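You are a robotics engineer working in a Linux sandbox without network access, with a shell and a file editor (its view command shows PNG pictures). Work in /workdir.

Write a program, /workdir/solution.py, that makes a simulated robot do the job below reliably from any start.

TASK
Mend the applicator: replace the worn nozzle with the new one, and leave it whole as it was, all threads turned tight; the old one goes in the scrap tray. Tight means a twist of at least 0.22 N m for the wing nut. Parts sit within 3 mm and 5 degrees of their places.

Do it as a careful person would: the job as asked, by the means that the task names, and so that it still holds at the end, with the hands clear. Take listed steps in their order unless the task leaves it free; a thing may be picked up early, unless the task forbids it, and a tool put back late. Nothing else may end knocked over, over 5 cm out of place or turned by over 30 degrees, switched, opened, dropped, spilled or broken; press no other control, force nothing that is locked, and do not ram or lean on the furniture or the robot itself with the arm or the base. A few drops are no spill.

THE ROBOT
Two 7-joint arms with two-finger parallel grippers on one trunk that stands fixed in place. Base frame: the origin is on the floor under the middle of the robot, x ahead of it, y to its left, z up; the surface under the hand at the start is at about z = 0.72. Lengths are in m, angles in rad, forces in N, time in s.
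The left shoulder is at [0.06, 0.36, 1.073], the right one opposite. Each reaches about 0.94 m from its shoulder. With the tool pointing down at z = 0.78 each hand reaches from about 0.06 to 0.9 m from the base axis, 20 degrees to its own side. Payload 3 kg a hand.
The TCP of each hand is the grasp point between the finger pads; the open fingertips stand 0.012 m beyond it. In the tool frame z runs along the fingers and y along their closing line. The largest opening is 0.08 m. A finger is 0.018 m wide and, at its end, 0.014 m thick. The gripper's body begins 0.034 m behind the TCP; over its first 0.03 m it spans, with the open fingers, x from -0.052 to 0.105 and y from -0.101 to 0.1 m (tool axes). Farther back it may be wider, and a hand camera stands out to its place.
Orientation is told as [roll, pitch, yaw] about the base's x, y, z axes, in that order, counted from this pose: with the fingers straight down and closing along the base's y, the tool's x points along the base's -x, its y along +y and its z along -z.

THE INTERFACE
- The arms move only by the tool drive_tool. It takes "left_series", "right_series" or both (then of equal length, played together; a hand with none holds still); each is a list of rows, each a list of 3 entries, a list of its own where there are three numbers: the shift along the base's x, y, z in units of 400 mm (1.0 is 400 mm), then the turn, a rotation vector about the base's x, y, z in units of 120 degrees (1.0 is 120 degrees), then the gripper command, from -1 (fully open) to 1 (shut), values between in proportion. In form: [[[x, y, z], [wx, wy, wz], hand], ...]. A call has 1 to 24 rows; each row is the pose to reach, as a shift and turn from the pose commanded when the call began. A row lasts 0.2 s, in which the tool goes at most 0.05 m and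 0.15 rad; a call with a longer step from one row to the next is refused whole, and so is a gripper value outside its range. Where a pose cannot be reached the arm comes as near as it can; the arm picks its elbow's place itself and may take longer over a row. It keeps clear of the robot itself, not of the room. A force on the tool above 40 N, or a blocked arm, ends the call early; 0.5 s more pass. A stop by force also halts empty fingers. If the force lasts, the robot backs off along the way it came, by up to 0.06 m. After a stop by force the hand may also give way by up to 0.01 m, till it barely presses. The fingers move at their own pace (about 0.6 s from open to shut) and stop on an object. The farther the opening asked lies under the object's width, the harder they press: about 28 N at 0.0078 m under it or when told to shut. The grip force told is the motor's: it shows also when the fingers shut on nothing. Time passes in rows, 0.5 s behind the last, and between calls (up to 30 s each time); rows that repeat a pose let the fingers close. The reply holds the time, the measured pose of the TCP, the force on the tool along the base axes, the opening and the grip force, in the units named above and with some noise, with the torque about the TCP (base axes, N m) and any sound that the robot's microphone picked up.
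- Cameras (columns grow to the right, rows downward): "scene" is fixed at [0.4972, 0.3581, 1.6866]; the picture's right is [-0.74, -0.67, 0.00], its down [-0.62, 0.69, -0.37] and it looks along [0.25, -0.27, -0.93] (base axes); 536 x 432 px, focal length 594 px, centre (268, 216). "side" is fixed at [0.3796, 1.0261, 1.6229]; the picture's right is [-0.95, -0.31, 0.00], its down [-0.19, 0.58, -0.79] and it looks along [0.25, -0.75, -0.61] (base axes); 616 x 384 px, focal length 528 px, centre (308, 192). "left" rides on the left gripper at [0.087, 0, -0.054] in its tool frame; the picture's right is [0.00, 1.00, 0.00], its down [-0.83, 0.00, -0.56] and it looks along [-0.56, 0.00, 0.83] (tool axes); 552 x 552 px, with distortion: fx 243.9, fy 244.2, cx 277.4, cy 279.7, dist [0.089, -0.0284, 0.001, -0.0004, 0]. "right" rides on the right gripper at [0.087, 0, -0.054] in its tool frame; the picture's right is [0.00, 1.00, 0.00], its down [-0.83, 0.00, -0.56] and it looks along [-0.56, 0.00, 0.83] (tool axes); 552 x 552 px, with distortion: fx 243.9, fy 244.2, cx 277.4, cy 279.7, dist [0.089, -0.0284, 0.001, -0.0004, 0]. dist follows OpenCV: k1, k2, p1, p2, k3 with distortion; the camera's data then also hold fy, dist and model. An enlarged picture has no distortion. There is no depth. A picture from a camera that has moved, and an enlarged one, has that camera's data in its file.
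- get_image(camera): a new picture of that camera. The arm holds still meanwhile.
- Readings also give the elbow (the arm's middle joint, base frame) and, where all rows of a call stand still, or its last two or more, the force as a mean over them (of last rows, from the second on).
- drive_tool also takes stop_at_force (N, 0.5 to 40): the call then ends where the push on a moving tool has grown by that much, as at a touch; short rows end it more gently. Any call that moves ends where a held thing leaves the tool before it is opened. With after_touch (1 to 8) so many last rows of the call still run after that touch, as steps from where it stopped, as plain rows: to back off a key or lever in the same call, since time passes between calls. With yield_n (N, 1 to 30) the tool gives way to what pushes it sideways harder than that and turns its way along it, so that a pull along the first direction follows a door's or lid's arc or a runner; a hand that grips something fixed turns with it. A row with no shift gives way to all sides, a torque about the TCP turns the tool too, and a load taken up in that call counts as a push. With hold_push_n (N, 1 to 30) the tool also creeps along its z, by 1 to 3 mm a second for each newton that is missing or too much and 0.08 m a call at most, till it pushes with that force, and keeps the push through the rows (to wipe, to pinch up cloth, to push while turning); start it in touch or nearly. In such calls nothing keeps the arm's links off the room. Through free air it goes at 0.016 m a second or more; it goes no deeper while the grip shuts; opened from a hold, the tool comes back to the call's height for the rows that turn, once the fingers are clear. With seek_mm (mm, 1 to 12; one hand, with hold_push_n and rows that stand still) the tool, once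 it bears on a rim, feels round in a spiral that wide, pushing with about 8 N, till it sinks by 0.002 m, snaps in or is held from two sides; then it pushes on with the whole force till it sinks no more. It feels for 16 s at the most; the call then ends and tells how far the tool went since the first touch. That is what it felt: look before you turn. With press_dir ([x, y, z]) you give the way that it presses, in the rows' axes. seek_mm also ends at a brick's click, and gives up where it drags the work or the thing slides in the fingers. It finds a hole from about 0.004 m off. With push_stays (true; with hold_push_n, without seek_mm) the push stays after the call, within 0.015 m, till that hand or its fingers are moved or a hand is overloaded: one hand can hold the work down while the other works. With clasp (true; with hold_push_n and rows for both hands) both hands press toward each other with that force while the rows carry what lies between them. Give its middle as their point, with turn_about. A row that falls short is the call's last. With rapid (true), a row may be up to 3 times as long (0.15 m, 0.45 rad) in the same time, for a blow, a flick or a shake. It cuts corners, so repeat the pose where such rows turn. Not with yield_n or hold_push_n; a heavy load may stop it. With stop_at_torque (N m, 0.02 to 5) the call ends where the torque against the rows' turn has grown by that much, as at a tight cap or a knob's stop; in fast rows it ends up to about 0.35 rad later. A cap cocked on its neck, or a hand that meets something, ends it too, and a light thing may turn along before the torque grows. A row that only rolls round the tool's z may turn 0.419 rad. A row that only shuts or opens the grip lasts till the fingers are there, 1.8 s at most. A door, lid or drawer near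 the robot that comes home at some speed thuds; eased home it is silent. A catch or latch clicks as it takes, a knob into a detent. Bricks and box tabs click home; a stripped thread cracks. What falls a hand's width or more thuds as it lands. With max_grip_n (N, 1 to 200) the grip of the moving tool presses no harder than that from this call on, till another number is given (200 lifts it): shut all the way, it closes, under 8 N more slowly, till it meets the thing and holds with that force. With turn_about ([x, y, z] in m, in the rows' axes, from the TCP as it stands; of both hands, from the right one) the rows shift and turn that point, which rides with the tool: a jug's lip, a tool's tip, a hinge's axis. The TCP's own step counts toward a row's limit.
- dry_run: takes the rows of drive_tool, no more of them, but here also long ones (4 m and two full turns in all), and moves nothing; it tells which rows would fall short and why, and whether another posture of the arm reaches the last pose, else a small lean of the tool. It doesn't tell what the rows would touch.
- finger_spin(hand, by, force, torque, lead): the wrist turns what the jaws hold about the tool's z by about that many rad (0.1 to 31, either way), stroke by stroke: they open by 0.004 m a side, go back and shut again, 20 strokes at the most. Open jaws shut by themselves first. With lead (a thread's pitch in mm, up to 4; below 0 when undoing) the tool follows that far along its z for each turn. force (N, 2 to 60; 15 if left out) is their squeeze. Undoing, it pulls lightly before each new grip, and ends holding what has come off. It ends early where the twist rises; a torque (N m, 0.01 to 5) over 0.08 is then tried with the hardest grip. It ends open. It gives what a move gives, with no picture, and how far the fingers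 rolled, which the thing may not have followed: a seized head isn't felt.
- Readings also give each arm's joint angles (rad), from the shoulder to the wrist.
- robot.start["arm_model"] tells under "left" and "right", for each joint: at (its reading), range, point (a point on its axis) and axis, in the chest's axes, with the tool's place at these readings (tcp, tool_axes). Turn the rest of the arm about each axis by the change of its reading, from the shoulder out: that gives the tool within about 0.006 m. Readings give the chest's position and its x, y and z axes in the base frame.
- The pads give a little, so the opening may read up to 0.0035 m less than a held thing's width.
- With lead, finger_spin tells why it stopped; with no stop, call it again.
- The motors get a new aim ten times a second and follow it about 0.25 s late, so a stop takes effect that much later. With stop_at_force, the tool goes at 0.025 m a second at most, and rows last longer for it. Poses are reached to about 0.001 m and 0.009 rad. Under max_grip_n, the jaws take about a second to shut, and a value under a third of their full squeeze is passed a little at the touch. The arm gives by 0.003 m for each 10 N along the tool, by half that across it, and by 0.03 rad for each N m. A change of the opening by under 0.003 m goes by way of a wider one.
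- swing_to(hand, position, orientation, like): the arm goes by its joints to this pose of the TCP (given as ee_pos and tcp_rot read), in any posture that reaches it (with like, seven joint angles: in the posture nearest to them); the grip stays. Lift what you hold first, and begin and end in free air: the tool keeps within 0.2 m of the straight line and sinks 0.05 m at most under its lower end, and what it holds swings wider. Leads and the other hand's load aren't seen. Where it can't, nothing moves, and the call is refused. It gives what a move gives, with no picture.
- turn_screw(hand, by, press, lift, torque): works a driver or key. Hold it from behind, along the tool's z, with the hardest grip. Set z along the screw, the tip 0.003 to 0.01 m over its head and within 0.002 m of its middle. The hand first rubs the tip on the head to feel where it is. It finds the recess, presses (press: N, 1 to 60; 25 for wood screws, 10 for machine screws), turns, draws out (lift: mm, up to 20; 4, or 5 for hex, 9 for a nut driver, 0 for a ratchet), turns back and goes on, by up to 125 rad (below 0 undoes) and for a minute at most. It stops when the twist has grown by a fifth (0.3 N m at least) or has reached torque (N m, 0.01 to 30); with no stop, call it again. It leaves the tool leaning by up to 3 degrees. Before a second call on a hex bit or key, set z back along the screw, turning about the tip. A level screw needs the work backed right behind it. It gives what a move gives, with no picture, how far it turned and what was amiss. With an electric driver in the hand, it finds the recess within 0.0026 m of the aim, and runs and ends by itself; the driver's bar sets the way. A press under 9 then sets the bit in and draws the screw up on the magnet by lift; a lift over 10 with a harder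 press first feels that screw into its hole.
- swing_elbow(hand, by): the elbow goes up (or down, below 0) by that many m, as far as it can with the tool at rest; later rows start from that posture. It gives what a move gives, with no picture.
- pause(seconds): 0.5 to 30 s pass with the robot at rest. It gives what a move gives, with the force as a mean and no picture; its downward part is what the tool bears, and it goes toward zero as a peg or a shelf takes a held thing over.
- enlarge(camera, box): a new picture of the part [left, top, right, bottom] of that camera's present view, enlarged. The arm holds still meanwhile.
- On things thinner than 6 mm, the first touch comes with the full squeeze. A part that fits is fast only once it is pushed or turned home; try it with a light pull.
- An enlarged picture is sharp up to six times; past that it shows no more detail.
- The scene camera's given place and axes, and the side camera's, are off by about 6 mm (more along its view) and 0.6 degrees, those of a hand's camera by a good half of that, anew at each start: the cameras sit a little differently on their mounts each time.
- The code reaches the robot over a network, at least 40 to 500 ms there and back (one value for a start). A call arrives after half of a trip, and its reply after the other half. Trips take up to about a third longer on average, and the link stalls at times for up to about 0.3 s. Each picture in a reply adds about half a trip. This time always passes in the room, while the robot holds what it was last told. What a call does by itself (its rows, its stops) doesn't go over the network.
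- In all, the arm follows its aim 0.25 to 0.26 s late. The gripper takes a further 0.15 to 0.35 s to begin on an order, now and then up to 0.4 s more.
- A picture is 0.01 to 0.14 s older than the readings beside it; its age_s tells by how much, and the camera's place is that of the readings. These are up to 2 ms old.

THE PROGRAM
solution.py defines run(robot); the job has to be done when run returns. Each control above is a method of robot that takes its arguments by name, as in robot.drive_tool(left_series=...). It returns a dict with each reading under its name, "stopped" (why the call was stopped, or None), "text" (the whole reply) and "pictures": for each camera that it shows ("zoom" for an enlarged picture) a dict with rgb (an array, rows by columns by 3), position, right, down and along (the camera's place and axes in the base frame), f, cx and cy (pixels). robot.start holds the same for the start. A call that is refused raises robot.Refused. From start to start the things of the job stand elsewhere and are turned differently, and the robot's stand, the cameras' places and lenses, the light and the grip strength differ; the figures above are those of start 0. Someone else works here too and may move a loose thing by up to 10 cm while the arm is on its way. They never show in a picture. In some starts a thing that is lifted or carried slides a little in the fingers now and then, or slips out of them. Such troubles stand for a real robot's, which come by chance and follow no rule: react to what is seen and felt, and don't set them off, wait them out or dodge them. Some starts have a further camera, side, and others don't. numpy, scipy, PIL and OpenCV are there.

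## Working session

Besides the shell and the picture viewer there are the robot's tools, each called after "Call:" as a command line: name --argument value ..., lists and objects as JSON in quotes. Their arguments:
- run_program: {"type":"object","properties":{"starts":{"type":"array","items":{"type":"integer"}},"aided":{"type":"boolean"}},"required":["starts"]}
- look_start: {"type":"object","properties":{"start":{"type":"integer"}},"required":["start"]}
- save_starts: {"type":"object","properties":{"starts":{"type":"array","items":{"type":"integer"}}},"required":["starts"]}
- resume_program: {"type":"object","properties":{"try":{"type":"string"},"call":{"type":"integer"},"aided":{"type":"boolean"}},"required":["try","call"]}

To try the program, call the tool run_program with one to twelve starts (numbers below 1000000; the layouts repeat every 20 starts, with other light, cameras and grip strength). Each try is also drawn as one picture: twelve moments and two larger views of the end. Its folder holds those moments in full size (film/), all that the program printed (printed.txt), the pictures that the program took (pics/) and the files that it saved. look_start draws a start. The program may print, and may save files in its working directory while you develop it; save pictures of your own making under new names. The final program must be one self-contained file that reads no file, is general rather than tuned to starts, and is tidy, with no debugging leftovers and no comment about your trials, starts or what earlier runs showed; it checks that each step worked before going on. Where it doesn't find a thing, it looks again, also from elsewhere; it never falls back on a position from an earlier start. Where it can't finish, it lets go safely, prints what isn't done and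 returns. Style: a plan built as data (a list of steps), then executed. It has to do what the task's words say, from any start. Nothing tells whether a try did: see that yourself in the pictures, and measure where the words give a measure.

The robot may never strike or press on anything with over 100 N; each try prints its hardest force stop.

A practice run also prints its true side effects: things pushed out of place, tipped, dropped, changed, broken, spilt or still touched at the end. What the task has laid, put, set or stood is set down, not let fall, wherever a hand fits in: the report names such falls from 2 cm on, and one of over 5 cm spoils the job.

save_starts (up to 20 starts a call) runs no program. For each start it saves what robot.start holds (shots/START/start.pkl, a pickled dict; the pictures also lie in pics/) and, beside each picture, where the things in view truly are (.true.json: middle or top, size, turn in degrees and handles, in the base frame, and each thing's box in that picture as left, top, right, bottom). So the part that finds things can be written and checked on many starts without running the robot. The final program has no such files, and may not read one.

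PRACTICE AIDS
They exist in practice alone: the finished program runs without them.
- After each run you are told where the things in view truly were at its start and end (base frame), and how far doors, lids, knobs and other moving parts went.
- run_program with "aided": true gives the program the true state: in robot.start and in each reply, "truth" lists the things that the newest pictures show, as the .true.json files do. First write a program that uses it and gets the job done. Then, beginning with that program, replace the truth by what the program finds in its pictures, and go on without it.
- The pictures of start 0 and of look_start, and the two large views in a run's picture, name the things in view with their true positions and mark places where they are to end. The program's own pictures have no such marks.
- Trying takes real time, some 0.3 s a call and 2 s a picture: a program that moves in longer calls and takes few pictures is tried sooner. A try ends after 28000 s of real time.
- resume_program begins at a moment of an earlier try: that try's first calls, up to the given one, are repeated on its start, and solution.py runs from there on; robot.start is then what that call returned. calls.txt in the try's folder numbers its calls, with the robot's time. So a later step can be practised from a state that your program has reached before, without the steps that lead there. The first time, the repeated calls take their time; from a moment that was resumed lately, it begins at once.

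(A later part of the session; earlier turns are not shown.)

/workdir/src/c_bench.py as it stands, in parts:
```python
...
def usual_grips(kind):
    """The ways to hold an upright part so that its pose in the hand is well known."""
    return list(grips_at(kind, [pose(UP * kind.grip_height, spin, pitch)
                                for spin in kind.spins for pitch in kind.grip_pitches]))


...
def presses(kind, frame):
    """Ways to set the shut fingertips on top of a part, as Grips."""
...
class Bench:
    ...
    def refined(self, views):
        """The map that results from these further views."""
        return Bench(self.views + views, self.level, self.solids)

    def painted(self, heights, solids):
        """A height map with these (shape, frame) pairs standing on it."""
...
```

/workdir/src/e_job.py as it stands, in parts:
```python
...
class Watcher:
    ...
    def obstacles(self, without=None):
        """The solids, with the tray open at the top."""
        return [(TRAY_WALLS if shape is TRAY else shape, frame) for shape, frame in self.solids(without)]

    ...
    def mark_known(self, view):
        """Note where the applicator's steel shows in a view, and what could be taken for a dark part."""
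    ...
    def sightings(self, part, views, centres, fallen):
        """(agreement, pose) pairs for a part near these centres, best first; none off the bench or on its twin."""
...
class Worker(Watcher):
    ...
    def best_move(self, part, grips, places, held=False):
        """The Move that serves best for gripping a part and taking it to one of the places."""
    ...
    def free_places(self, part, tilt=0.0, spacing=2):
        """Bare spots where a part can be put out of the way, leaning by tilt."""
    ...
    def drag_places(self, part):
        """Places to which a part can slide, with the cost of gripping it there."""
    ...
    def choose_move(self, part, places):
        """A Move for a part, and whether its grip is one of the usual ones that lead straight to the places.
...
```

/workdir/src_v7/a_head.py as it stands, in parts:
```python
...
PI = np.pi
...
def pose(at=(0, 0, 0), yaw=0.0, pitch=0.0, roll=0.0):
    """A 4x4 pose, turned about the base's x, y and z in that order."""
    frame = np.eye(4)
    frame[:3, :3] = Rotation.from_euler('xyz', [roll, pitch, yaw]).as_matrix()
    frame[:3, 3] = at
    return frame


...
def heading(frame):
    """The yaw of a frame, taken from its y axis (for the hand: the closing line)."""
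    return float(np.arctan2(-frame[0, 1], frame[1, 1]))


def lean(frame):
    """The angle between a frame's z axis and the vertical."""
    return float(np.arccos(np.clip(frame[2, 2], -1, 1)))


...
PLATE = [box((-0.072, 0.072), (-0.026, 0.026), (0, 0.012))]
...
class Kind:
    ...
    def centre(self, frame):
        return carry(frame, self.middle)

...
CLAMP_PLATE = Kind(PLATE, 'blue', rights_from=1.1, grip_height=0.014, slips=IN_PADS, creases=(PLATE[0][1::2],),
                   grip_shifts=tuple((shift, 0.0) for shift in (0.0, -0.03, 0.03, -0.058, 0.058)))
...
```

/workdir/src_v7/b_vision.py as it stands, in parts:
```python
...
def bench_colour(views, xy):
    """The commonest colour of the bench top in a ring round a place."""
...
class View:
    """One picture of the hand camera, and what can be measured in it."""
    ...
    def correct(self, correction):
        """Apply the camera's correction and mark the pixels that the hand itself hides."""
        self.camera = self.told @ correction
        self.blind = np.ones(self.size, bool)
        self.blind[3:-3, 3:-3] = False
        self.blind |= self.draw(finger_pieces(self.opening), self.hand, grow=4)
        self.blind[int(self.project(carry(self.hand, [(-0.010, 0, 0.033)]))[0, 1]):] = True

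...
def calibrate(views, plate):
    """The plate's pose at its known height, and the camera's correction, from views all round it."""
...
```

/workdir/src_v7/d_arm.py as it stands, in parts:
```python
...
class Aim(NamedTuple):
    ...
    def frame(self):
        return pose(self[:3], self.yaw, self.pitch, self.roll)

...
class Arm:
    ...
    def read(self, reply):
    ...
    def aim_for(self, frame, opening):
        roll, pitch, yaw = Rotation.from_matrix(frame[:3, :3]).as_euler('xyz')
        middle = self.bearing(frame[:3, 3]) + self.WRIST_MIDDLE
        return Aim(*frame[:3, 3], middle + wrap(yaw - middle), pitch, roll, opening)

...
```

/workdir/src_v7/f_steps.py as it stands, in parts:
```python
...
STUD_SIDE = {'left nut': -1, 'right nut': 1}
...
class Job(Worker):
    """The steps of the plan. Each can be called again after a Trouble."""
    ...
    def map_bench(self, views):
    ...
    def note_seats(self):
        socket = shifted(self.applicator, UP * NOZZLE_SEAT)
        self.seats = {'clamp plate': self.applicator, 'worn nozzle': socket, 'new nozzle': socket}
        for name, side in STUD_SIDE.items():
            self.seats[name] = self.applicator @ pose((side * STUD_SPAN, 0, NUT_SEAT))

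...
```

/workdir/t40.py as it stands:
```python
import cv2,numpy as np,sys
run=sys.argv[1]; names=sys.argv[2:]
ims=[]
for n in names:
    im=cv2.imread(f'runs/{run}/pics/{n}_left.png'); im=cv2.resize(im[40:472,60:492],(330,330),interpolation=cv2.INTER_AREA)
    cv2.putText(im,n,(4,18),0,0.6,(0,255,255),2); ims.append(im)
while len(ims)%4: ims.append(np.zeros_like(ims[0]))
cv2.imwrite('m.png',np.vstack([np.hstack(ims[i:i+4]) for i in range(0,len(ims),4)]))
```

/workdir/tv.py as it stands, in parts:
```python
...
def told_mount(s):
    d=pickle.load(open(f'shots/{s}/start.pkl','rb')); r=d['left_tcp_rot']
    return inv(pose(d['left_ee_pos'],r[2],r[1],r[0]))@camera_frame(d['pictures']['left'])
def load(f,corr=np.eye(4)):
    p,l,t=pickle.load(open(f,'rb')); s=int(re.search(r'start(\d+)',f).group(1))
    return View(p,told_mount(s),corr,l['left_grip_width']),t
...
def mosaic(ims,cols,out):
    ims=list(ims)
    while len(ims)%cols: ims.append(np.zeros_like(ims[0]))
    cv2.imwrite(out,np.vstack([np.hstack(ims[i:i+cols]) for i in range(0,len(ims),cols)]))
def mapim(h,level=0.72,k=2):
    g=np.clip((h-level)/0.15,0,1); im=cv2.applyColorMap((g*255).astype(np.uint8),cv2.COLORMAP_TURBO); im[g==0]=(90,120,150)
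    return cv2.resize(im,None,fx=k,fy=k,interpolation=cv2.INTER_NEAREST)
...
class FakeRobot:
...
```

```bash
cd /workdir && python3 t40.py 049_start127 212 217 229 232 236 240 245 250 257 272 276 282 286 292 305 310; sed -n 174,300p runs/049_start127/calls.txt | tr '\n' ';'; cat src/z_dev.py; cat build.sh; cat exp/drops.py
```

```text
174 384.5 s drive_tool;175 386.2 s drive_tool;176 386.3 s get_image;177 387.4 s drive_tool;178 390.3 s drive_tool;179 391.6 s drive_tool;180 393.0 s drive_tool;181 393.2 s get_image;182 396.4 s drive_tool;183 397.2 s drive_tool;184 400.1 s drive_tool;185 401.8 s drive_tool;186 404.7 s drive_tool;187 406.2 s drive_tool;188 409.0 s drive_tool;189 410.3 s drive_tool;190 412.7 s drive_tool;191 417.6 s drive_tool;192 417.7 s get_image;193 421.7 s drive_tool;194 421.9 s get_image;195 425.8 s drive_tool;196 426.0 s get_image;197 430.0 s drive_tool;198 430.1 s get_image;199 435.1 s drive_tool;200 435.2 s get_image;201 439.2 s drive_tool;202 439.4 s get_image;203 443.4 s drive_tool;204 443.5 s get_image;205 447.5 s drive_tool;206 447.6 s get_image;207 451.7 s drive_tool;208 453.4 s drive_tool;209 453.6 s get_image;210 457.5 s drive_tool;211 457.7 s get_image;212 461.7 s drive_tool;213 461.8 s get_image;214 465.8 s drive_tool;215 466.0 s get_image;216 475.3 s drive_tool;217 475.4 s get_image;218 476.4 s drive_tool;219 479.5 s drive_tool;220 480.9 s drive_tool;221 483.8 s drive_tool;222 491.3 s drive_tool;223 495.0 s drive_tool;224 498.5 s drive_tool;225 499.5 s drive_tool;226 500.4 s drive_tool;227 504.9 s drive_tool;228 506.0 s drive_tool;229 507.4 s drive_tool;230 512.3 s drive_tool;231 512.5 s get_image;232 516.5 s drive_tool;233 516.6 s get_image;234 520.6 s drive_tool;235 520.7 s get_image;236 524.7 s drive_tool;237 524.9 s get_image;238 528.8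 s drive_tool;239 530.5 s drive_tool;240 530.6 s get_image;241 534.6 s drive_tool;242 534.7 s get_image;243 538.7 s drive_tool;244 538.9 s get_image;245 542.9 s drive_tool;246 543.0 s get_image;247 555.0 s drive_tool;248 560.5 s drive_tool;249 560.6 s get_image;250 561.7 s drive_tool;251 564.5 s drive_tool;252 565.8 s drive_tool;253 568.6 s drive_tool;254 574.9 s drive_tool;255 577.5 s drive_tool;256 578.6 s drive_tool;257 579.5 s drive_tool;258 583.2 s drive_tool;259 584.5 s drive_tool;260 585.9 s drive_tool;261 588.6 s drive_tool;262 588.7 s get_image;263 592.7 s drive_tool;264 592.9 s get_image;265 596.9 s drive_tool;266 597.0 s get_image;267 601.0 s drive_tool;268 601.2 s get_image;269 609.1 s drive_tool;270 609.3 s get_image;271 610.3 s drive_tool;272 613.4 s drive_tool;273 614.6 s drive_tool;274 617.5 s drive_tool;275 618.7 s drive_tool;276 622.7 s drive_tool;277 623.7 s drive_tool;278 623.9 s get_image;279 625.1 s drive_tool;280 626.1 s drive_tool;281 627.2 s drive_tool;282 628.0 s drive_tool;283 631.5 s drive_tool;284 632.8 s drive_tool;285 633.9 s drive_tool;286 635.4 s drive_tool;287 635.5 s get_image;288 638.8 s drive_tool;289 638.9 s get_image;290 640.0 s drive_tool;291 642.8 s drive_tool;292 644.6 s drive_tool;293 644.7 s get_image;294 647.8 s drive_tool;295 648.8 s drive_tool;296 652.3 s drive_tool;297 653.4 s drive_tool;298 653.5 s get_image;299 654.8 s drive_tool;300 657.2 s drive_tool;

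# ======== development logging ========
import pickle as _pk, time as _time
_plain_run = run
NAMES={'left nut':'wing nut','right nut':'wing nut'}
SKIP=()
RESUME=None
EXPERIMENT=None
STOP_AFTER=None
LOST=None
FIRST=None
THREAD=40.8
CASES=()
MAXCALLS=1300
MAXCPU=1500
CALL=None
DROPS=None      # function(spy, rows) -> row index at which to let go, or None
KEEP=('correction','applicator','seats','undone','thread','on_stud','mount','grip','bumps','wood','width','firm')
class Budget(Exception): pass
class Spy:
    def __init__(s, r):
        s.r=r; s.start=r.start; s.Refused=r.Refused; s.n=0; s.truth=r.start.get('truth'); s.t=0; s.log=open('log.txt','w'); s.np=0; s.last={}; s.step=''
    def say(s,*a): print(f'[{s.n} {s.t:.0f}s]',*a,file=s.log,flush=True)
    def get_image(s,**k):
        s.n+=1; r=s.r.get_image(**k); s.truth=r.get('truth',s.truth); s.np+=1
        p=dict(r['pictures'][k['camera']]); 
        cv2.imwrite(f'v{s.n:03d}.jpg',p['rgb'][:,:,::-1],[1,95]); del p['rgb']
        j=s.job
        _pk.dump(dict(pic=p,truth=s.truth,mount=j.mount,corr=j.correction,opening=j.arm.at.opening,app=j.applicator,parts={n:q.frame for n,q in j.parts.items()},lost=[n for n,q in j.parts.items() if q.lost],held=j.held and j.held.name,grip=j.grip),open(f'v{s.n:03d}.pkl','wb'))
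        s.say('picture'); return r
    def drive_tool(s,**k):
        at=DROPS(s,k) if DROPS and s.job.held and 'left_series' in k else None
        if at is not None:
            rows=k['left_series']; s.say('INJECT DROP',s.job.held.name,at,len(rows))
            for r in rows[at:at+3]: r[2]=float(max(1-(s.job.width+0.022)/0.04,-1))
            rows=rows[:at+3]; k['left_series']=(rows+[[rows[-1][0],rows[-1][1],1.0]]*2)[:24]
        s.n+=1; r=s.r.drive_tool(**k); s.truth=r.get('truth',s.truth); s.t=r['time_s']
        s.watch()
        if at is not None: r['stopped']='the held thing left the tool; the commanded pose is now the measured one'
        extra=[x[:150] for x in r['text'].split('\n') if not x.startswith(('left_','right_','chest','time_s','stops so','left joints allow','right joints allow'))]
        extra.insert(0,np.round(r['left_joint angles'],1).tolist())
        if s.n>MAXCALLS or _time.process_time()>MAXCPU: s.say('BUDGET'); raise Budget
        s.say('  drive',len(k.get('left_series',[])),{a:b for a,b in k.items() if 'series' not in a} or '',r['left_ee_pos'],r['left_tcp_rot'],'F',r['left_wrist_force'],'T',r['left_wrist_torque'][2],'w',r['left_grip_width'],extra or '')
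        return r
    def swing_to(s,**k):
        s.n+=1; r=s.r.swing_to(**k); s.t=r['time_s']; s.say('  SWING',r['left_ee_pos'],r['left_tcp_rot'],np.round(r['left_joint angles'],1).tolist(),r['stopped']); return r
    def watch(s):
        j=s.job; held=j.held and NAMES.get(j.held.name,j.held.name)
        for t in s.truth or []:
            n=t['name']; c=np.array(t.get('centre',t.get('top')))
            if n=='wing nut': continue
            if n in s.last and n!=held and np.linalg.norm(c-s.last[n])>0.004: s.say('MOVED',n,s.last[n],'->',c,t.get('yaw'),t.get('tilt'))
            s.last[n]=c
    def err(s,part):
        if part is None or part.frame is None: return ''
        c=carry(part.frame,part.kind.middle); out=f'{part.name} at {np.round(c,4)} yaw {np.degrees(heading(part.frame)):.1f} lean {np.degrees(lean(part.frame)):.1f}'
        T=[t for t in s.truth or [] if t['name']==NAMES.get(part.name,part.name)]
        if T:
            t=min(T,key=lambda t:np.linalg.norm(t['centre']-c))
            out+=f" | err {np.round((c-t['centre'])*1000,1)} true yaw {t['yaw']} tilt {t['tilt']}"
        return out
def _wrap(cls,name,spy):
    f=getattr(cls,name)
    def g(self,*a,**k):
        part=next((x for x in a if isinstance(x,Part)),None) or self.held; t0=_time.process_time()
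        try: r=f(self,*a,**k)
        except Trouble as t: spy.say(name,'TROUBLE',t); raise
        if name=='sightings': spy.say(name,part.name,f'{_time.process_time()-t0:.1f}s',[(round(float(s),2),np.round(part.kind.centre(fr),3).tolist(),round(np.degrees(lean(fr)))) for s,fr in r[:5]]); return r
        if name=='best_move':
            if r.grip is None: return r
            h0=part.frame@r.grip.frame; h1=r.place@r.grip.frame; d=lambda h: np.round(np.degrees(self.arm.aim_for(h,0)[3:6])).tolist()
            spy.say(name,part.name,f'{_time.process_time()-t0:.1f}s cost {r.cost:.1f}/{r.crowding:.1f} w {r.grip.width:.3f}',np.round(h0[:3,3],3),d(h0),'->',np.round(h1[:3,3],3),d(h1),'tilt',round(np.degrees(lean(r.place)))); return r
        spy.say(name,r if isinstance(r,(bool,np.bool_)) else '',spy.err(part),f'agree {spy.ag:.2f}' if name in('confirm',) else '', 'inhand '+str(np.round(inv(self.grip)[:3,3]*1000,1)) if name in('check_grip','take') and self.held else '', np.round(self.seats[part.name][:2,3],4) if name=='turn_nut' else '')
        return r
    setattr(cls,name,g)
def run(robot):
    global agreement
    spy=Spy(robot); spy.ag=spy.sc=0; globals()['SPY']=spy
    if CASES:
        import re as _re
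        def far(c):
            l=[l for l in open('/workdir/runs/'+c[0].split('/')[0]+'/log.txt') if l.startswith(f'[{c[2]} ') and '  drive' in l][0]
            return np.linalg.norm(np.array(eval(_re.search(r'\[0\.[^]]*\]',l).group(0)))-robot.start['left_ee_pos'])
        globals().update(zip(('RESUME','LOST','CALL','FIRST','STOP_AFTER'),min(CASES,key=far)))
    if RESUME:
        import re as _re
        base=_pk.load(open('/workdir/shots/%d/start.pkl'%(int(_re.search(r'start(\d+)',RESUME).group(1))%20),'rb'))
        spy.start={**base,**robot.start,'pictures':base['pictures']}; globals()['BASE']=base
        spy.n=int(_re.search(r'state(\d+)',RESUME).group(1))
    for n in ('refine_map','confirm','examine','search','sightings','best_move','take','drag_clear','check_grip','release','see_wings','turn_nut','check_hold'): _wrap(Job,n,spy)
    ag=agreement
    def agreement(*a): spy.ag=ag(*a); return spy.ag
    init=Job.__init__
    def init2(self,r):
        init(self,r); spy.job=self
        if RESUME:
            words,st,parts,bench,held,aim=_pk.load(open('/workdir/runs/'+RESUME+'.pkl','rb'))
            src=st.pop('src',RESUME.split('/')[0]); spy.src=src
            for n in st.pop('lost',[]): self.parts[n].lost=True
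            self.thread.update(st.pop('thread'))
            st.pop('reserved',None); self.__dict__.update(st)
            if 'nozzle' in self.seats: self.seats['new nozzle']=self.seats['worn nozzle']=self.seats['nozzle']
            for n,fr in parts.items(): self.parts[n].frame=fr
            self.bench=Bench.__new__(Bench); self.bench.__dict__.update(bench); self.held=held and self.parts[held]; self.arm.aim=Aim(*aim)
            self.arm.read(r.start); self.arm.first_joints=np.array(BASE['left_joint angles'])
            if self.held and not self.width: self.width,self.firm=self.arm.at.opening,True
            words=words.replace('put the left nut aside','unscrew the left nut and put it aside').replace('put the right nut aside','unscrew the right nut and put it aside')
            ws=[s.words for s in PLAN]
            if EXPERIMENT is None: del PLAN[:ws.index(FIRST) if FIRST else ws.index(words)+1]
            if LOST:
                self.arm.aim=self.arm.at; self.held=None; p=self.parts[LOST]; p.lost=True; p.frame=pose(self.arm.at[:3],heading(p.frame)); spy.n=CALL
                if LOST in self.thread and not self.thread[LOST]: self.thread[LOST]=self.undone[LOST]=THREAD
                self.on_stud.discard(LOST); self.recover()
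    Job.__init__=init2
    global carry_out
    co=carry_out
    def carry_out(job,step):
        spy.say('=====',step.words); spy.step=step.words; r=co(job,step)
        st={k:v for k,v in job.__dict__.items() if k in KEEP}; st['lost']=[n for n,p in job.parts.items() if p.lost]
        if RESUME: st['src']=spy.src
        _pk.dump((step.words,st,{n:p.frame for n,p in job.parts.items()},job.bench and {k:v for k,v in job.bench.__dict__.items() if k not in ('views','solids')},job.held and job.held.name,tuple(job.arm.aim)),open(f'state{spy.n:03d}.pkl','wb'))
        return r
    import builtins
    globals()['print']=lambda *a,**k: None if str(a[0]).startswith('done:') else builtins.print(*a,**k)
    if EXPERIMENT:
        job=Job(spy); EXPERIMENT(job); return
    for i,s in enumerate(PLAN):
        if SKIP and s.words.startswith(SKIP): PLAN[i]=Step(s.words,(lambda job,*a: job.leave_nut()) if s.words.startswith('run the') else (lambda job,*a: None))
    if STOP_AFTER: del PLAN[[s.words for s in PLAN].index(STOP_AFTER)+1:]
    try: _plain_run(spy)
    except Budget: print('BUDGET USED UP')
#!/bin/bash
cd /workdir
if [ "$1" = dev ]; then cat src/[a-z]_*.py $2 > solution.py; else cat src/[a-y]_*.py > solution.py; fi
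python -c "import ast;ast.parse(open('solution.py').read())" && wc -l solution.py
SKIP=('run the','tighten','try the','inspect')
_done={}
def DROPS(spy,k):
    """drop each step's part once, at a random row of its first long carry"""
    rows=k['left_series']; key=spy.step
    if len(k)>1 or len(rows)<7 or rows[0][2]<0.9 or _done.get(key): return None
    rng=np.random.default_rng(int(abs(spy.start['right_ee_pos'][0])*1e4)+spy.n)
    _done[key]=1
    if rng.random()>PROB: return None
    return int(rng.integers(1,max(len(rows)-3,2)))
PROB=0.6
MAXCPU=600; MAXCALLS=1000
```

View /workdir/m.png

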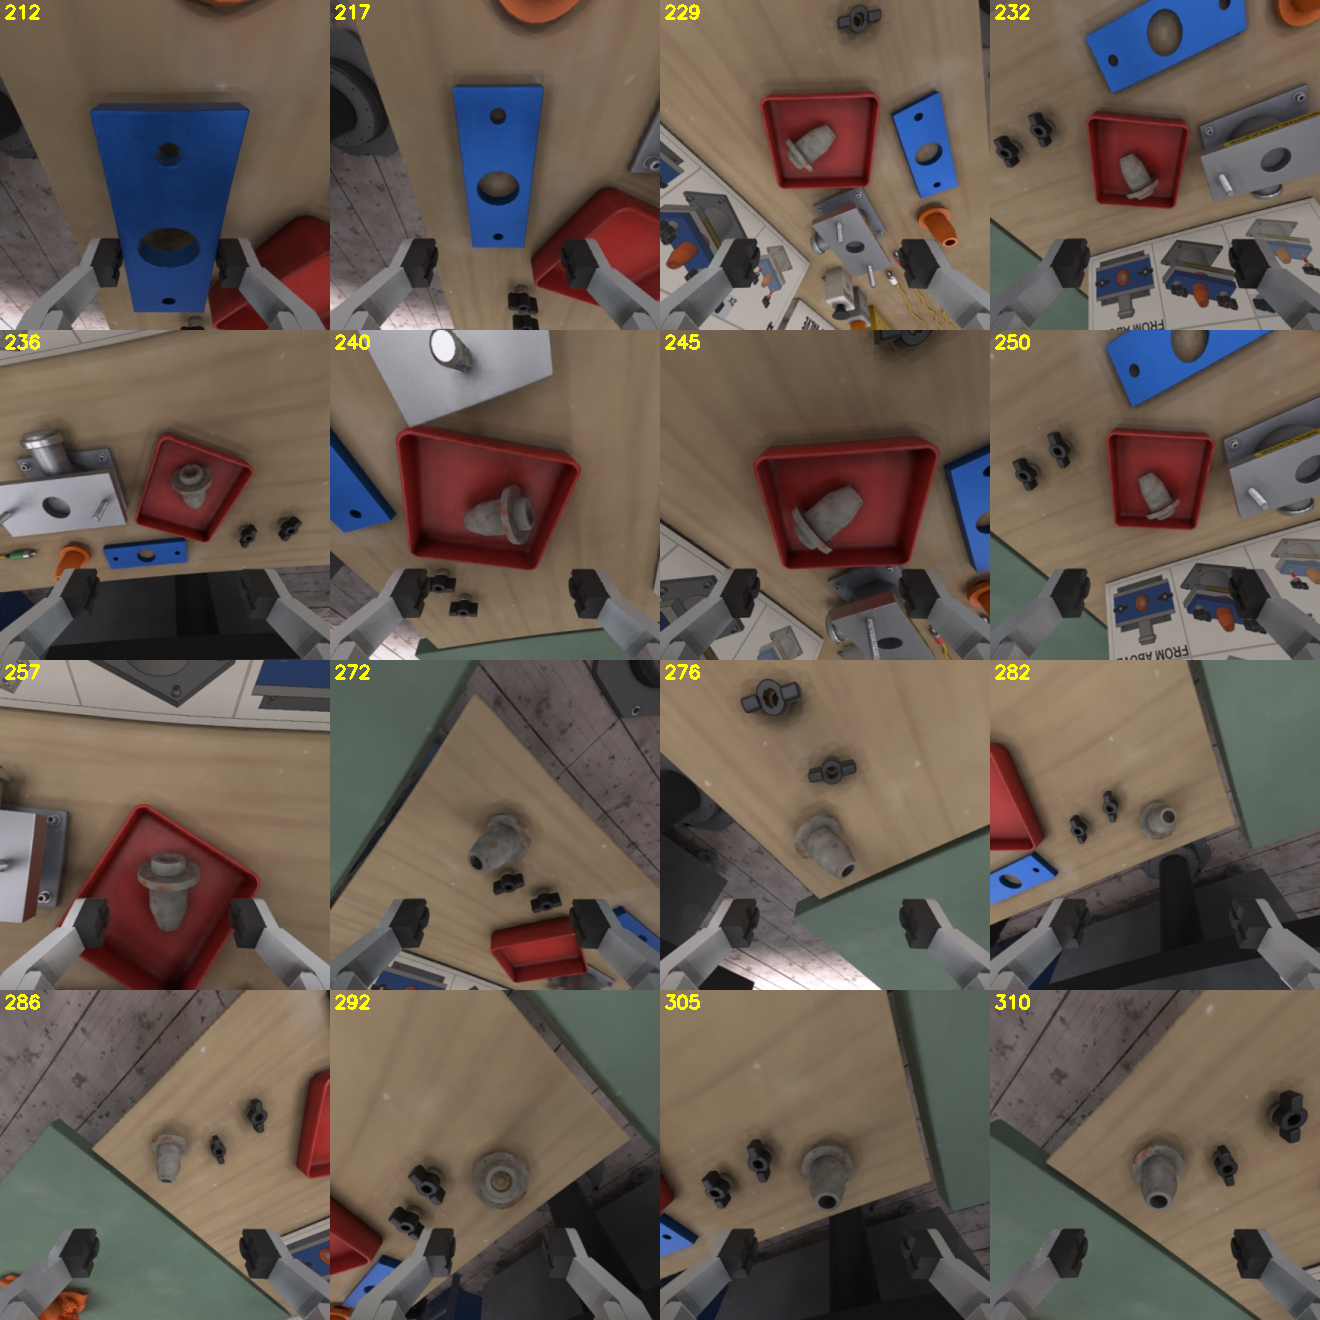

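```bash
cd /workdir && grep -l "worn nozzle slipped" runs/*/printed.txt | tr '\n' ' '; echo; grep -c "slipped" runs/04[4-9]*/printed.txt | grep -v ':0' | tr '\n' ' '; echo; grep -h "slipped\|slid" runs/04[4569]*/printed.txt | sort | uniq -c; cp solution.py keep_v6_solution.py; cmp solution.py fallback_v6.py && echo same; printf 'def run(robot):\n    robot.pause(seconds=1)\n' > solution.py
```

```text
runs/029_start17/printed.txt runs/030_start20/printed.txt runs/030_start23/printed.txt runs/043_start203/printed.txt runs/048_start110/printed.txt runs/048_start230/printed.txt runs/049_start127/printed.txt 
runs/044_start86/printed.txt:2 runs/044_start88/printed.txt:2 runs/045_start5012/printed.txt:1 runs/045_start92/printed.txt:1 runs/046_start106/printed.txt:1 runs/046_start117/printed.txt:1 runs/048_start110/printed.txt:5 runs/048_start221/printed.txt:1 runs/048_start224/printed.txt:3 runs/048_start230/printed.txt:4 runs/048_start233/printed.txt:4 runs/048_start235/printed.txt:6 runs/049_start127/printed.txt:2 runs/049_start135/printed.txt:2 runs/049_start138/printed.txt:2 
      5 put the clamp plate aside: the clamp plate slipped out of the fingers
      1 start the right nut on its stud: the right nut slipped out of the fingers
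      4 the clamp plate slipped out of the fingers
      2 the left nut slipped out of the fingers
      1 the new nozzle slipped out of the fingers
      1 the worn nozzle slipped out of the fingers
same
```

Call:
resume_program --try "049_start127" --call 191

```text
start 127: the program ran to its end; ended at 419 s after 1 calls; force stops 0; side effects: nz worn was dropped, not set down; picture: runs/050_start127/film.png
truly, at the start (base frame, m): new nozzle middle [0.609, 0.202, 0.75], turned 147.0 degrees; clamp plate middle [0.735, 0.15, 0.794], turned -90.0 degrees; wing nut middle [0.735, 0.206, 0.813], turned -90.0 degrees; wing nut middle [0.735, 0.094, 0.813], turned -90.0 degrees; worn nozzle middle [0.735, 0.15, 0.803], turned -90.0 degrees; scrap top [0.707, -0.003, 0.724], turned 63.0 degrees; green plug middle [0.621, 0.295, 0.727], turned 1.0 degrees; blue plug middle [0.657, 0.355, 0.727], turned 1.0 degrees; scrap tray middle [0.707, -0.003, 0.735], turned 63.0 degrees; red plug middle [0.693, 0.295, 0.727], turned 1.0 degrees
truly, at the end (base frame, m): new nozzle middle [0.609, 0.202, 0.75], turned 147.0 degrees; clamp plate middle [0.59, 0.08, 0.726], turned -90.0 degrees; wing nut middle [0.62, -0.091, 0.733], turned -21.0 degrees; wing nut middle [0.628, -0.149, 0.733], turned -22.0 degrees; worn nozzle middle [0.718, -0.01, 0.743], turned 111.0 degrees; scrap top [0.707, -0.003, 0.724], turned 63.0 degrees; scrap tray middle [0.707, -0.003, 0.735], turned 63.0 degrees; applicator leaflet middle [0.966, 0.017, 0.853], turned -89.0 degrees; red plug middle [0.693, 0.295, 0.727], turned 1.0 degrees; green plug middle [0.621, 0.295, 0.727], turned 1.0 degrees; white plug middle [0.729, 0.355, 0.727], turned 1.0 degrees;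 blue plug middle [0.657, 0.355, 0.727], turned 1.0 degrees
```

```bash
cd /workdir && ./build.sh && cmp solution.py fallback_v6.py
```

```text
1865 solution.py
```

```bash
cd /workdir && cat > t41.py <<'E'
exec(open('tv.py').read())
import json,os
run='runs/049_start138'; mount=told_mount(18)
def pic(n):
    f=f'{run}/pics/{n:03d}_left'; p=json.load(open(f+'.json')); p['rgb']=cv2.imread(f+'.png')[:,:,::-1].copy(); return p
j=Job(FakeRobot(18)); j.mount=mount
def views(ns,op=0.08):
    out=[]
    for n in ns:
        v=View(pic(n),mount,j.correction,op,j.wood)
        if j.applicator is not None: j.mark_known(v)
        out.append(v)
    return out
t=time.time()
if not os.path.exists('c138.pkl'):
    V=views((3,6,9)); plate=pose((0.735,0.199,0.788),-PI/2)
    j.wood=bench_colour(V,plate[:2,3])
    V=views((3,6,9,11,14,17,19,22,24,31,33))
    for _ in range(2):
        app,corr=calibrate(V,plate); plate=app
        for v in V: v.correct(corr)
    pickle.dump((j.wood,app,corr),open('c138.pkl','wb'))
j.wood,j.applicator,j.correction=pickle.load(open('c138.pkl','rb'))
j.note_seats()
for name in ('clamp plate','worn nozzle',*STUD_SIDE): j.parts[name].frame=j.seats[name].copy()
S=views((3,6,9,11,14,17,19,22,24,31,33)); j.map_bench(S)
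print('survey',time.time()-t,j.applicator[:3,3],np.degrees(heading(j.applicator)),[ (n,np.round(p.frame[:3,3],3)) for n,p in j.parts.items()])
plate=j.parts['clamp plate']; plate.lost=True
j.parts['left nut'].frame=pose((0.61,0.215,0.72)); j.parts['right nut'].frame=pose((0.72,0.03,0.72))
def see(ns):
    V=views(ns); f=j.sightings(plate,V,[np.array((0.683,0.156,0.731))],True)
    print(ns,[(round(s,2),np.round(CLAMP_PLATE.centre(fr),4),round(np.degrees(heading(fr)),1),round(np.degrees(lean(fr)),1)) for s,fr in f[:3]]); return f[0][1]
if __name__=='__main__':
    f1=see((192,194,196,199)); f2=see((232,234,237,230)); f3=see((296,298,300,302))
    pickle.dump((f1,f2,f3),open('c138f.pkl','wb'))
E
time python3 t41.py; grep -n "def locate" -A45 src/b_vision.py
```

```text
survey 2.6446971893310547 [0.73435706 0.19930009 0.788     ] -90.00300817886152 [('clamp plate', array([0.734, 0.199, 0.788])), ('worn nozzle', array([0.734, 0.199, 0.773])), ('new nozzle', array([ 0.593, -0.059,  0.72 ])), ('left nut', array([0.734, 0.255, 0.8  ])), ('right nut', array([0.734, 0.143, 0.8  ])), ('scrap tray', array([ 0.745, -0.111,  0.72 ]))]
(192, 194, 196, 199) [(np.float64(0.89), array([0.6883, 0.1456, 0.7366]), np.float64(110.9), np.float64(7.8)), (np.float64(0.83), array([0.6879, 0.1455, 0.7352]), np.float64(110.3), np.float64(0.0)), (np.float64(0.81), array([0.6904, 0.1458, 0.726 ]), np.float64(109.9), np.float64(0.0))]
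(232, 234, 237, 230) [(np.float64(0.93), array([0.6824, 0.1507, 0.7335]), np.float64(118.3), np.float64(17.3)), (np.float64(0.91), array([0.6837, 0.1514, 0.7308]), np.float64(118.2), np.float64(0.0)), (np.float64(0.88), array([0.6821, 0.1505, 0.726 ]), np.float64(118.1), np.float64(0.0))]
(296, 298, 300, 302) [(np.float64(0.91), array([0.688 , 0.1586, 0.7319]), np.float64(113.5), np.float64(3.9)), (np.float64(0.9), array([0.6878, 0.1584, 0.7312]), np.float64(113.5), np.float64(0.0)), (np.float64(0.88), array([0.6885, 0.1588, 0.726 ]), np.float64(113.7), np.float64(0.0))]
304:def locate(kind, views, solids, level, centre, fallen):
305-    """(agreement, pose) pairs, best first, for a part near a centre.
306-
307-    A part that has not fallen stands upright on the level; a fallen one may lie anyhow and on anything.
308-    """
309-    def scored(frames, doubt=0.0):
310-        return best_first((agreement(kind, frame, views, solids) - doubt, frame) for frame in frames)
311-
312-    frames = guesses(kind, views, centre, kind.rests if fallen else (0.0,))
313-    if not fallen:
314-        return scored(fit(kind, frame, views) for _, frame in scored(kind.settled(f, level) for f in frames)[:2])
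315-    loose = scored(fit(kind, frame, views, FREE) for _, frame in scored(frames))
316-    loose = scored((fit(kind, fit(kind, frame, views, FREE), views, FREE) for _, frame in loose[:4]), 0.035)
317-    return best_first(loose + scored(fit(kind, kind.settled(frame, level), views) for _, frame in loose) + scored(
318-        (fit(kind, kind.settled(frame, kind.bottom(frame)), views, (0, 1, 2, 5)) for _, frame in loose), 0.02))
319-
320-
321-def best_first(pairs):
322-    return sorted(pairs, key=lambda pair: -pair[0])
323-
324-
325-def calibrate(views, plate):
326-    """The plate's pose at its known height, and the camera's correction, from views all round it."""
327-    edges = [view.edge(CLAMP_PLATE, plate, 14, most=400) for view in views]
328-    scale = np.array([0.001, 0.001, 0.01] + [0.001] * 3 + [0.004] * 3)
329-
330-    def poses(steps):
331-        x, y, yaw, *correction = steps * scale
332-        return plate @ pose((x, y, 0), yaw), nudge(correction)
333-
334-    def misfit(steps):
335-        frame, correction = poses(steps)
336-        return np.concatenate([view.gaps(edge, CLAMP_PLATE, frame, view.told @ correction)
337-                               for view, edge in zip(views, edges)] + [0.3 * steps[3:]])
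338-
339-    steps = np.zeros(9)
340-    for tolerance in (4.0, 1.0, 0.4):
341-        steps = least_squares(misfit, steps, loss='cauchy', f_scale=tolerance, max_nfev=30).x
342-    return poses(steps)
real	0m6.023s
user	0m6.863s
sys	0m0.442s
```

```bash
cd /workdir && cat > t42.py <<'E'
__name__='x'
exec(open('t41.py').read())
F=pickle.load(open('c138f.pkl','rb'))
j.bench=j.bench.refined(views((202,204,206,208)))
j.well_mapped=[np.array((0.688,0.146))]
j.parts['worn nozzle'].frame=j.seats['worn nozzle']
plate.lost=False
d=lambda h: np.round(np.degrees(j.arm.aim_for(h,0)[3:6])).tolist()
def show(w,m):
    if m.grip is None: print(w,'none'); return
    h=plate.frame@m.grip.frame
    print(w,f'cost {m.cost:.1f} crowd {m.crowding:.1f} w {m.grip.width:.3f} op {m.grip.opening:.3f}','in part',np.round(m.grip.frame[:3,3]*1000),'hand',np.round(h[:3,3],3),d(h),'->',np.round(m.place[:3,3]-plate.frame[:3,3],3))
ims=[]
for k,f in enumerate(F):
    plate.frame=f; plate.awkward=[]
    if k: j.parts['left nut'].frame=pose((0.601,0.219,0.72))
    places=j.free_places(plate) if k<2 else [(j.applicator,0.0),(j.applicator@pose(yaw=PI),8.0)]
    t=time.time()
    show('usual',j.best_move(plate,usual_grips(plate.kind),places))
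    m,u=j.choose_move(plate,places); show(f'chosen {u}',m)
    show('drag',j.best_move(plate,presses(plate.kind,plate.frame),j.drag_places(plate))); print(time.time()-t)
    b=j.bench; im=mapim(b.painted(b.painted(b.ground,[(PLATE,f)]),j.obstacles(without=plate))[40:100,100:170],k=6); ims.append(im)
mosaic(ims,3,'m.png')
E
time python3 t42.py; sed -n 171,182p runs/049_start138/calls.txt; python3 t40.py 049_start138 211 221 ; cp m.png m2.png; python3 - <<'E'
import json,glob
for n in (208,211,221,224):
    print(n,json.load(open(f'/workdir/runs/049_start138/pics/{n:03d}_left.json')))
E
```

```text
survey 1.7238764762878418 [0.73435706 0.19930009 0.788     ] -90.00300817886152 [('clamp plate', array([0.734, 0.199, 0.788])), ('worn nozzle', array([0.734, 0.199, 0.773])), ('new nozzle', array([ 0.593, -0.059,  0.72 ])), ('left nut', array([0.734, 0.255, 0.8  ])), ('right nut', array([0.734, 0.143, 0.8  ])), ('scrap tray', array([ 0.745, -0.111,  0.72 ]))]
usual cost 25.1 crowd 23.1 w 0.052 op 0.069 in part [ 0.  0. 14.] hand [0.689 0.145 0.745] [-70.0, 7.0, -4.0] -> [-0.058 -0.076 -0.011]
chosen False cost 26.7 crowd 2.7 w 0.071 op 0.080 in part [-54.   5.  13.] hand [0.703 0.093 0.738] [73.0, -12.0, 0.0] -> [-0.098 -0.066 -0.011]
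drag cost 4.5 crowd 1.2 w 0.000 op 0.000 in part [66. 13. 24.] hand [0.655 0.201 0.763] [-0.0, 0.0, -0.0] -> [-0.027 -0.013  0.   ]
0.9121661186218262
usual cost 29.0 crowd 26.9 w 0.052 op 0.069 in part [ 0.  0. 14.] hand [0.68  0.15  0.741] [-62.0, -0.0, 17.0] -> [-0.054 -0.082 -0.008]
chosen False cost 23.0 crowd 1.5 w 0.067 op 0.080 in part [-55.   3.  15.] hand [0.704 0.1   0.741] [-107.0, 35.0, 0.0] -> [-0.117 -0.072  0.006]
drag cost 24.0 crowd 18.9 w 0.000 op 0.000 in part [ -5. -27.  24.] hand [0.703 0.157 0.759] [0.0, -24.0, 0.0] -> [-0.034 -0.043  0.   ]
0.876014232635498
usual cost 34.1 crowd 22.9 w 0.052 op 0.069 in part [ 0.  0. 14.] hand [0.687 0.159 0.74 ] [-67.0, -2.0, 4.0] -> [0.046 0.041 0.062]
chosen False cost 29.3 crowd 6.1 w 0.062 op 0.080 in part [-58.   1.  14.] hand [0.71  0.105 0.741] [-90.0, 35.0, -0.0] -> [-0.098 -0.099 -0.006]
drag cost 24.1 crowd 20.0 w 0.000 op 0.000 in part [-35. -12.  24.] hand [0.711 0.131 0.751] [45.0, 0.0, 0.0] -> [-0.05  -0.024  0.   ]
0.7632031440734863
171 426.8 s get_image
172 430.4 s drive_tool
173 430.8 s get_image
174 432.2 s drive_tool
175 435.3 s drive_tool
176 437.4 s drive_tool
177 440.5 s drive_tool
178 442.6 s drive_tool
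179 444.1 s drive_tool
180 446.9 s drive_tool
181 448.2 s drive_tool
182 450.6 s drive_tool
208 {'position': [0.6462, 0.0292, 0.9619], 'right': [-0.9405, 0.3397, 0.0029], 'down': [0.2831, 0.7787, 0.5599], 'along': [0.1879, 0.5275, -0.8285], 'f': 243.9, 'cx': 277.4, 'cy': 279.7, 'fy': 244.2, 'dist': [0.089, -0.0284, 0.001, -0.0004, 0], 'model': 'radial', 'age_s': 0.02}
211 {'position': [0.6727, 0.0004, 0.8266], 'right': [-0.9575, 0.2882, -0.0043], 'down': [0.1971, 0.6656, 0.7197], 'along': [0.2103, 0.6884, -0.6942], 'f': 243.9, 'cx': 277.4, 'cy': 279.7, 'fy': 244.2, 'dist': [0.089, -0.0284, 0.001, -0.0004, 0], 'model': 'radial', 'age_s': 0.047}
221 {'position': [0.6461, 0.0308, 0.9603], 'right': [-0.9387, 0.3446, 0.0018], 'down': [0.2862, 0.7765, 0.5614], 'along': [0.1921, 0.5275, -0.8275], 'f': 243.9, 'cx': 277.4, 'cy': 279.7, 'fy': 244.2, 'dist': [0.089, -0.0284, 0.001, -0.0004, 0], 'model': 'radial', 'age_s': 0.036}
224 {'position': [0.5675, 0.1723, 0.9612], 'right': [0.2248, 0.9744, 0.0021], 'down': [0.8028, -0.1864, 0.5664], 'along': [0.5523, -0.1256, -0.8241], 'f': 243.9, 'cx': 277.4, 'cy': 279.7, 'fy': 244.2, 'dist': [0.089, -0.0284, 0.001, -0.0004, 0], 'model': 'radial', 'age_s': 0.019}
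real	0m5.192s
user	0m5.794s
sys	0m0.272s
```

```bash
cd /workdir; grep -H "drag_clear" runs/*/log.txt | cut -c1-200 | tail -30; for f in $(grep -l "drag_clear True clamp" runs/*/log.txt); do echo == $f; grep -B6 "drag_clear True clamp" $f | cut -c1-230 | head -30; done
```

```text
runs/031_start39/log.txt:[96 218s] drag_clear True right nut at [0.7028 0.0165 0.7331] yaw 99.9 lean 179.4   
runs/031_start39/log.txt:[169 418s] drag_clear True right nut at [0.7406 0.008  0.7292] yaw -160.6 lean 90.0 | err [-4.4 -4.   0.2] true yaw -76.0 tilt 90   
runs/033_start32/log.txt:[235 771s] drag_clear True left nut at [0.7028 0.0724 0.7292] yaw 17.8 lean 90.0 | err [ 13.8 -20.6   0.2] true yaw 109.0 tilt 90   
runs/033_start32/log.txt:[362 1180s] drag_clear False left nut at [0.6564 0.1409 0.7292] yaw -98.4 lean 90.0 | err [ 0.4 -0.1  0.2] true yaw -9.0 tilt 90   
runs/033_start32/log.txt:[380 1247s] drag_clear False left nut at [0.6564 0.1409 0.7292] yaw -98.3 lean 90.0 | err [ 0.4 -0.1  0.2] true yaw -9.0 tilt 90   
runs/033_start32/log.txt:[398 1321s] drag_clear False left nut at [0.6564 0.1407 0.7292] yaw -98.1 lean 90.0 | err [ 0.4 -0.3  0.2] true yaw -9.0 tilt 90   
runs/033_start34/log.txt:[243 704s] drag_clear True left nut at [0.7138 0.2344 0.8043] yaw -4.4 lean 90.0 | err [-0.2  3.4 -4.7] true yaw 134.0 tilt 90   
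runs/043_start213/log.txt:[209 452s] drag_clear True new nozzle at [0.8759 0.1565 0.7395] yaw -7.9 lean 107.5 | err [1.9 1.5 0.5] true yaw 84.0 tilt 108   
runs/048_start110/log.txt:[260 584s] drag_clear True worn nozzle at [0.6563 0.0904 0.7089] yaw -87.2 lean 68.7 | err [ -79.7 -109.6  -94.1] true yaw -85.0 tilt 0   
runs/048_start110/log.txt:[335 764s] drag_clear True new nozzle at [0.7374 0.3299 0.7524] yaw -31.9 lean 36.7 | err [-23.6  31.9   2.4] true yaw -74.0 tilt 0   
runs/048_start221/log.txt:[119 304s] drag_clear False left nut at [0.7194 0.3328 0.7279] yaw 42.1 lean 65.3 | err [ 1.4 -7.2 -5.1] true yaw 17.0 tilt 149   
runs/048_start221/log.txt:[139 366s] drag_clear False left nut at [0.7176 0.3331 0.7292] yaw -21.0 lean 90.0 | err [-0.4 -6.9 -3.8] true yaw 17.0 tilt 149   
runs/048_start221/log.txt:[157 425s] drag_clear False left nut at [0.7198 0.3336 0.7292] yaw 114.8 lean 90.0 | err [ 1.8 -6.4 -3.8] true yaw 17.0 tilt 149   
runs/048_start221/log.txt:[175 481s] drag_clear False left nut at [0.7175 0.3333 0.7292] yaw -22.2 lean 90.0 | err [-0.5 -6.7 -3.8] true yaw 17.0 tilt 149   
runs/048_start221/log.txt:[193 540s] drag_clear False left nut at [0.7195 0.3323 0.7292] yaw 106.1 lean 90.0 | err [ 1.5 -7.7 -3.8] true yaw 17.0 tilt 149   
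runs/048_start221/log.txt:[296 873s] drag_clear False left nut at [0.7199 0.3329 0.7292] yaw 105.0 lean 90.0 | err [ 1.9 -7.1 -3.8] true yaw 17.0 tilt 149   
runs/048_start230/log.txt:[196 478s] drag_clear True worn nozzle at [0.8589 0.1887 0.7395] yaw 173.0 lean 107.5 | err [ 15.9   9.7 -12.5] true yaw 105.0 tilt 36   
runs/048_start233/log.txt:[213 507s] drag_clear True right nut at [0.6804 0.0431 0.729 ] yaw 59.4 lean 90.0 | err [-0.6  2.1 -0. ] true yaw 148.0 tilt 90   
runs/048_start233/log.txt:[380 891s] drag_clear True new nozzle at [0.8784 0.0968 0.7393] yaw 18.8 lean 107.5 | err [-22.6   8.8   0.3] true yaw 170.0 tilt 108   
runs/048_start233/log.txt:[401 950s] drag_clear True new nozzle at [0.872  0.0874 0.7393] yaw 18.8 lean 107.5 | err [-14.    8.4   0.3] true yaw 152.0 tilt 108   
runs/048_start233/log.txt:[422 1008s] drag_clear True new nozzle at [0.8687 0.1022 0.7393] yaw 23.6 lean 107.5 | err [-11.3  19.2   0.3] true yaw 169.0 tilt 108   
runs/048_start233/log.txt:[443 1066s] drag_clear True new nozzle at [0.8739 0.1116 0.7393] yaw 31.7 lean 107.5 | err [-12.1  27.6   0.3] true yaw 160.0 tilt 108   
runs/048_start233/log.txt:[460 1104s] drag_clear False new nozzle at [0.8873 0.084  0.7392] yaw 28.3 lean 107.5 | err [ 1.3 -0.   0.2] true yaw 160.0 tilt 108   
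runs/048_start233/log.txt:[479 1154s] drag_clear False new nozzle at [0.8873 0.0839 0.7392] yaw 28.7 lean 107.5 | err [ 1.3 -0.1  0.2] true yaw 160.0 tilt 108   
runs/048_start233/log.txt:[498 1205s] drag_clear False new nozzle at [0.8872 0.084  0.7392] yaw 28.7 lean 107.5 | err [ 1.2 -0.   0.2] true yaw 160.0 tilt 108   
runs/048_start233/log.txt:[517 1255s] drag_clear False new nozzle at [0.8872 0.084  0.7392] yaw 28.7 lean 107.5 | err [1.2 0.  0.2] true yaw 160.0 tilt 108   
runs/048_start233/log.txt:[536 1304s] drag_clear False new nozzle at [0.8873 0.084  0.7392] yaw 28.5 lean 107.5 | err [1.3 0.  0.2] true yaw 160.0 tilt 108   
runs/048_start233/log.txt:[555 1355s] drag_clear False new nozzle at [0.8872 0.0841 0.7392] yaw 28.6 lean 107.5 | err [1.2 0.1 0.2] true yaw 160.0 tilt 108   
runs/048_start235/log.txt:[220 495s] drag_clear True right nut at [0.562  0.0889 0.7294] yaw -153.8 lean 90.0 | err [-4.   9.9  0.4] true yaw -62.0 tilt 90   
```

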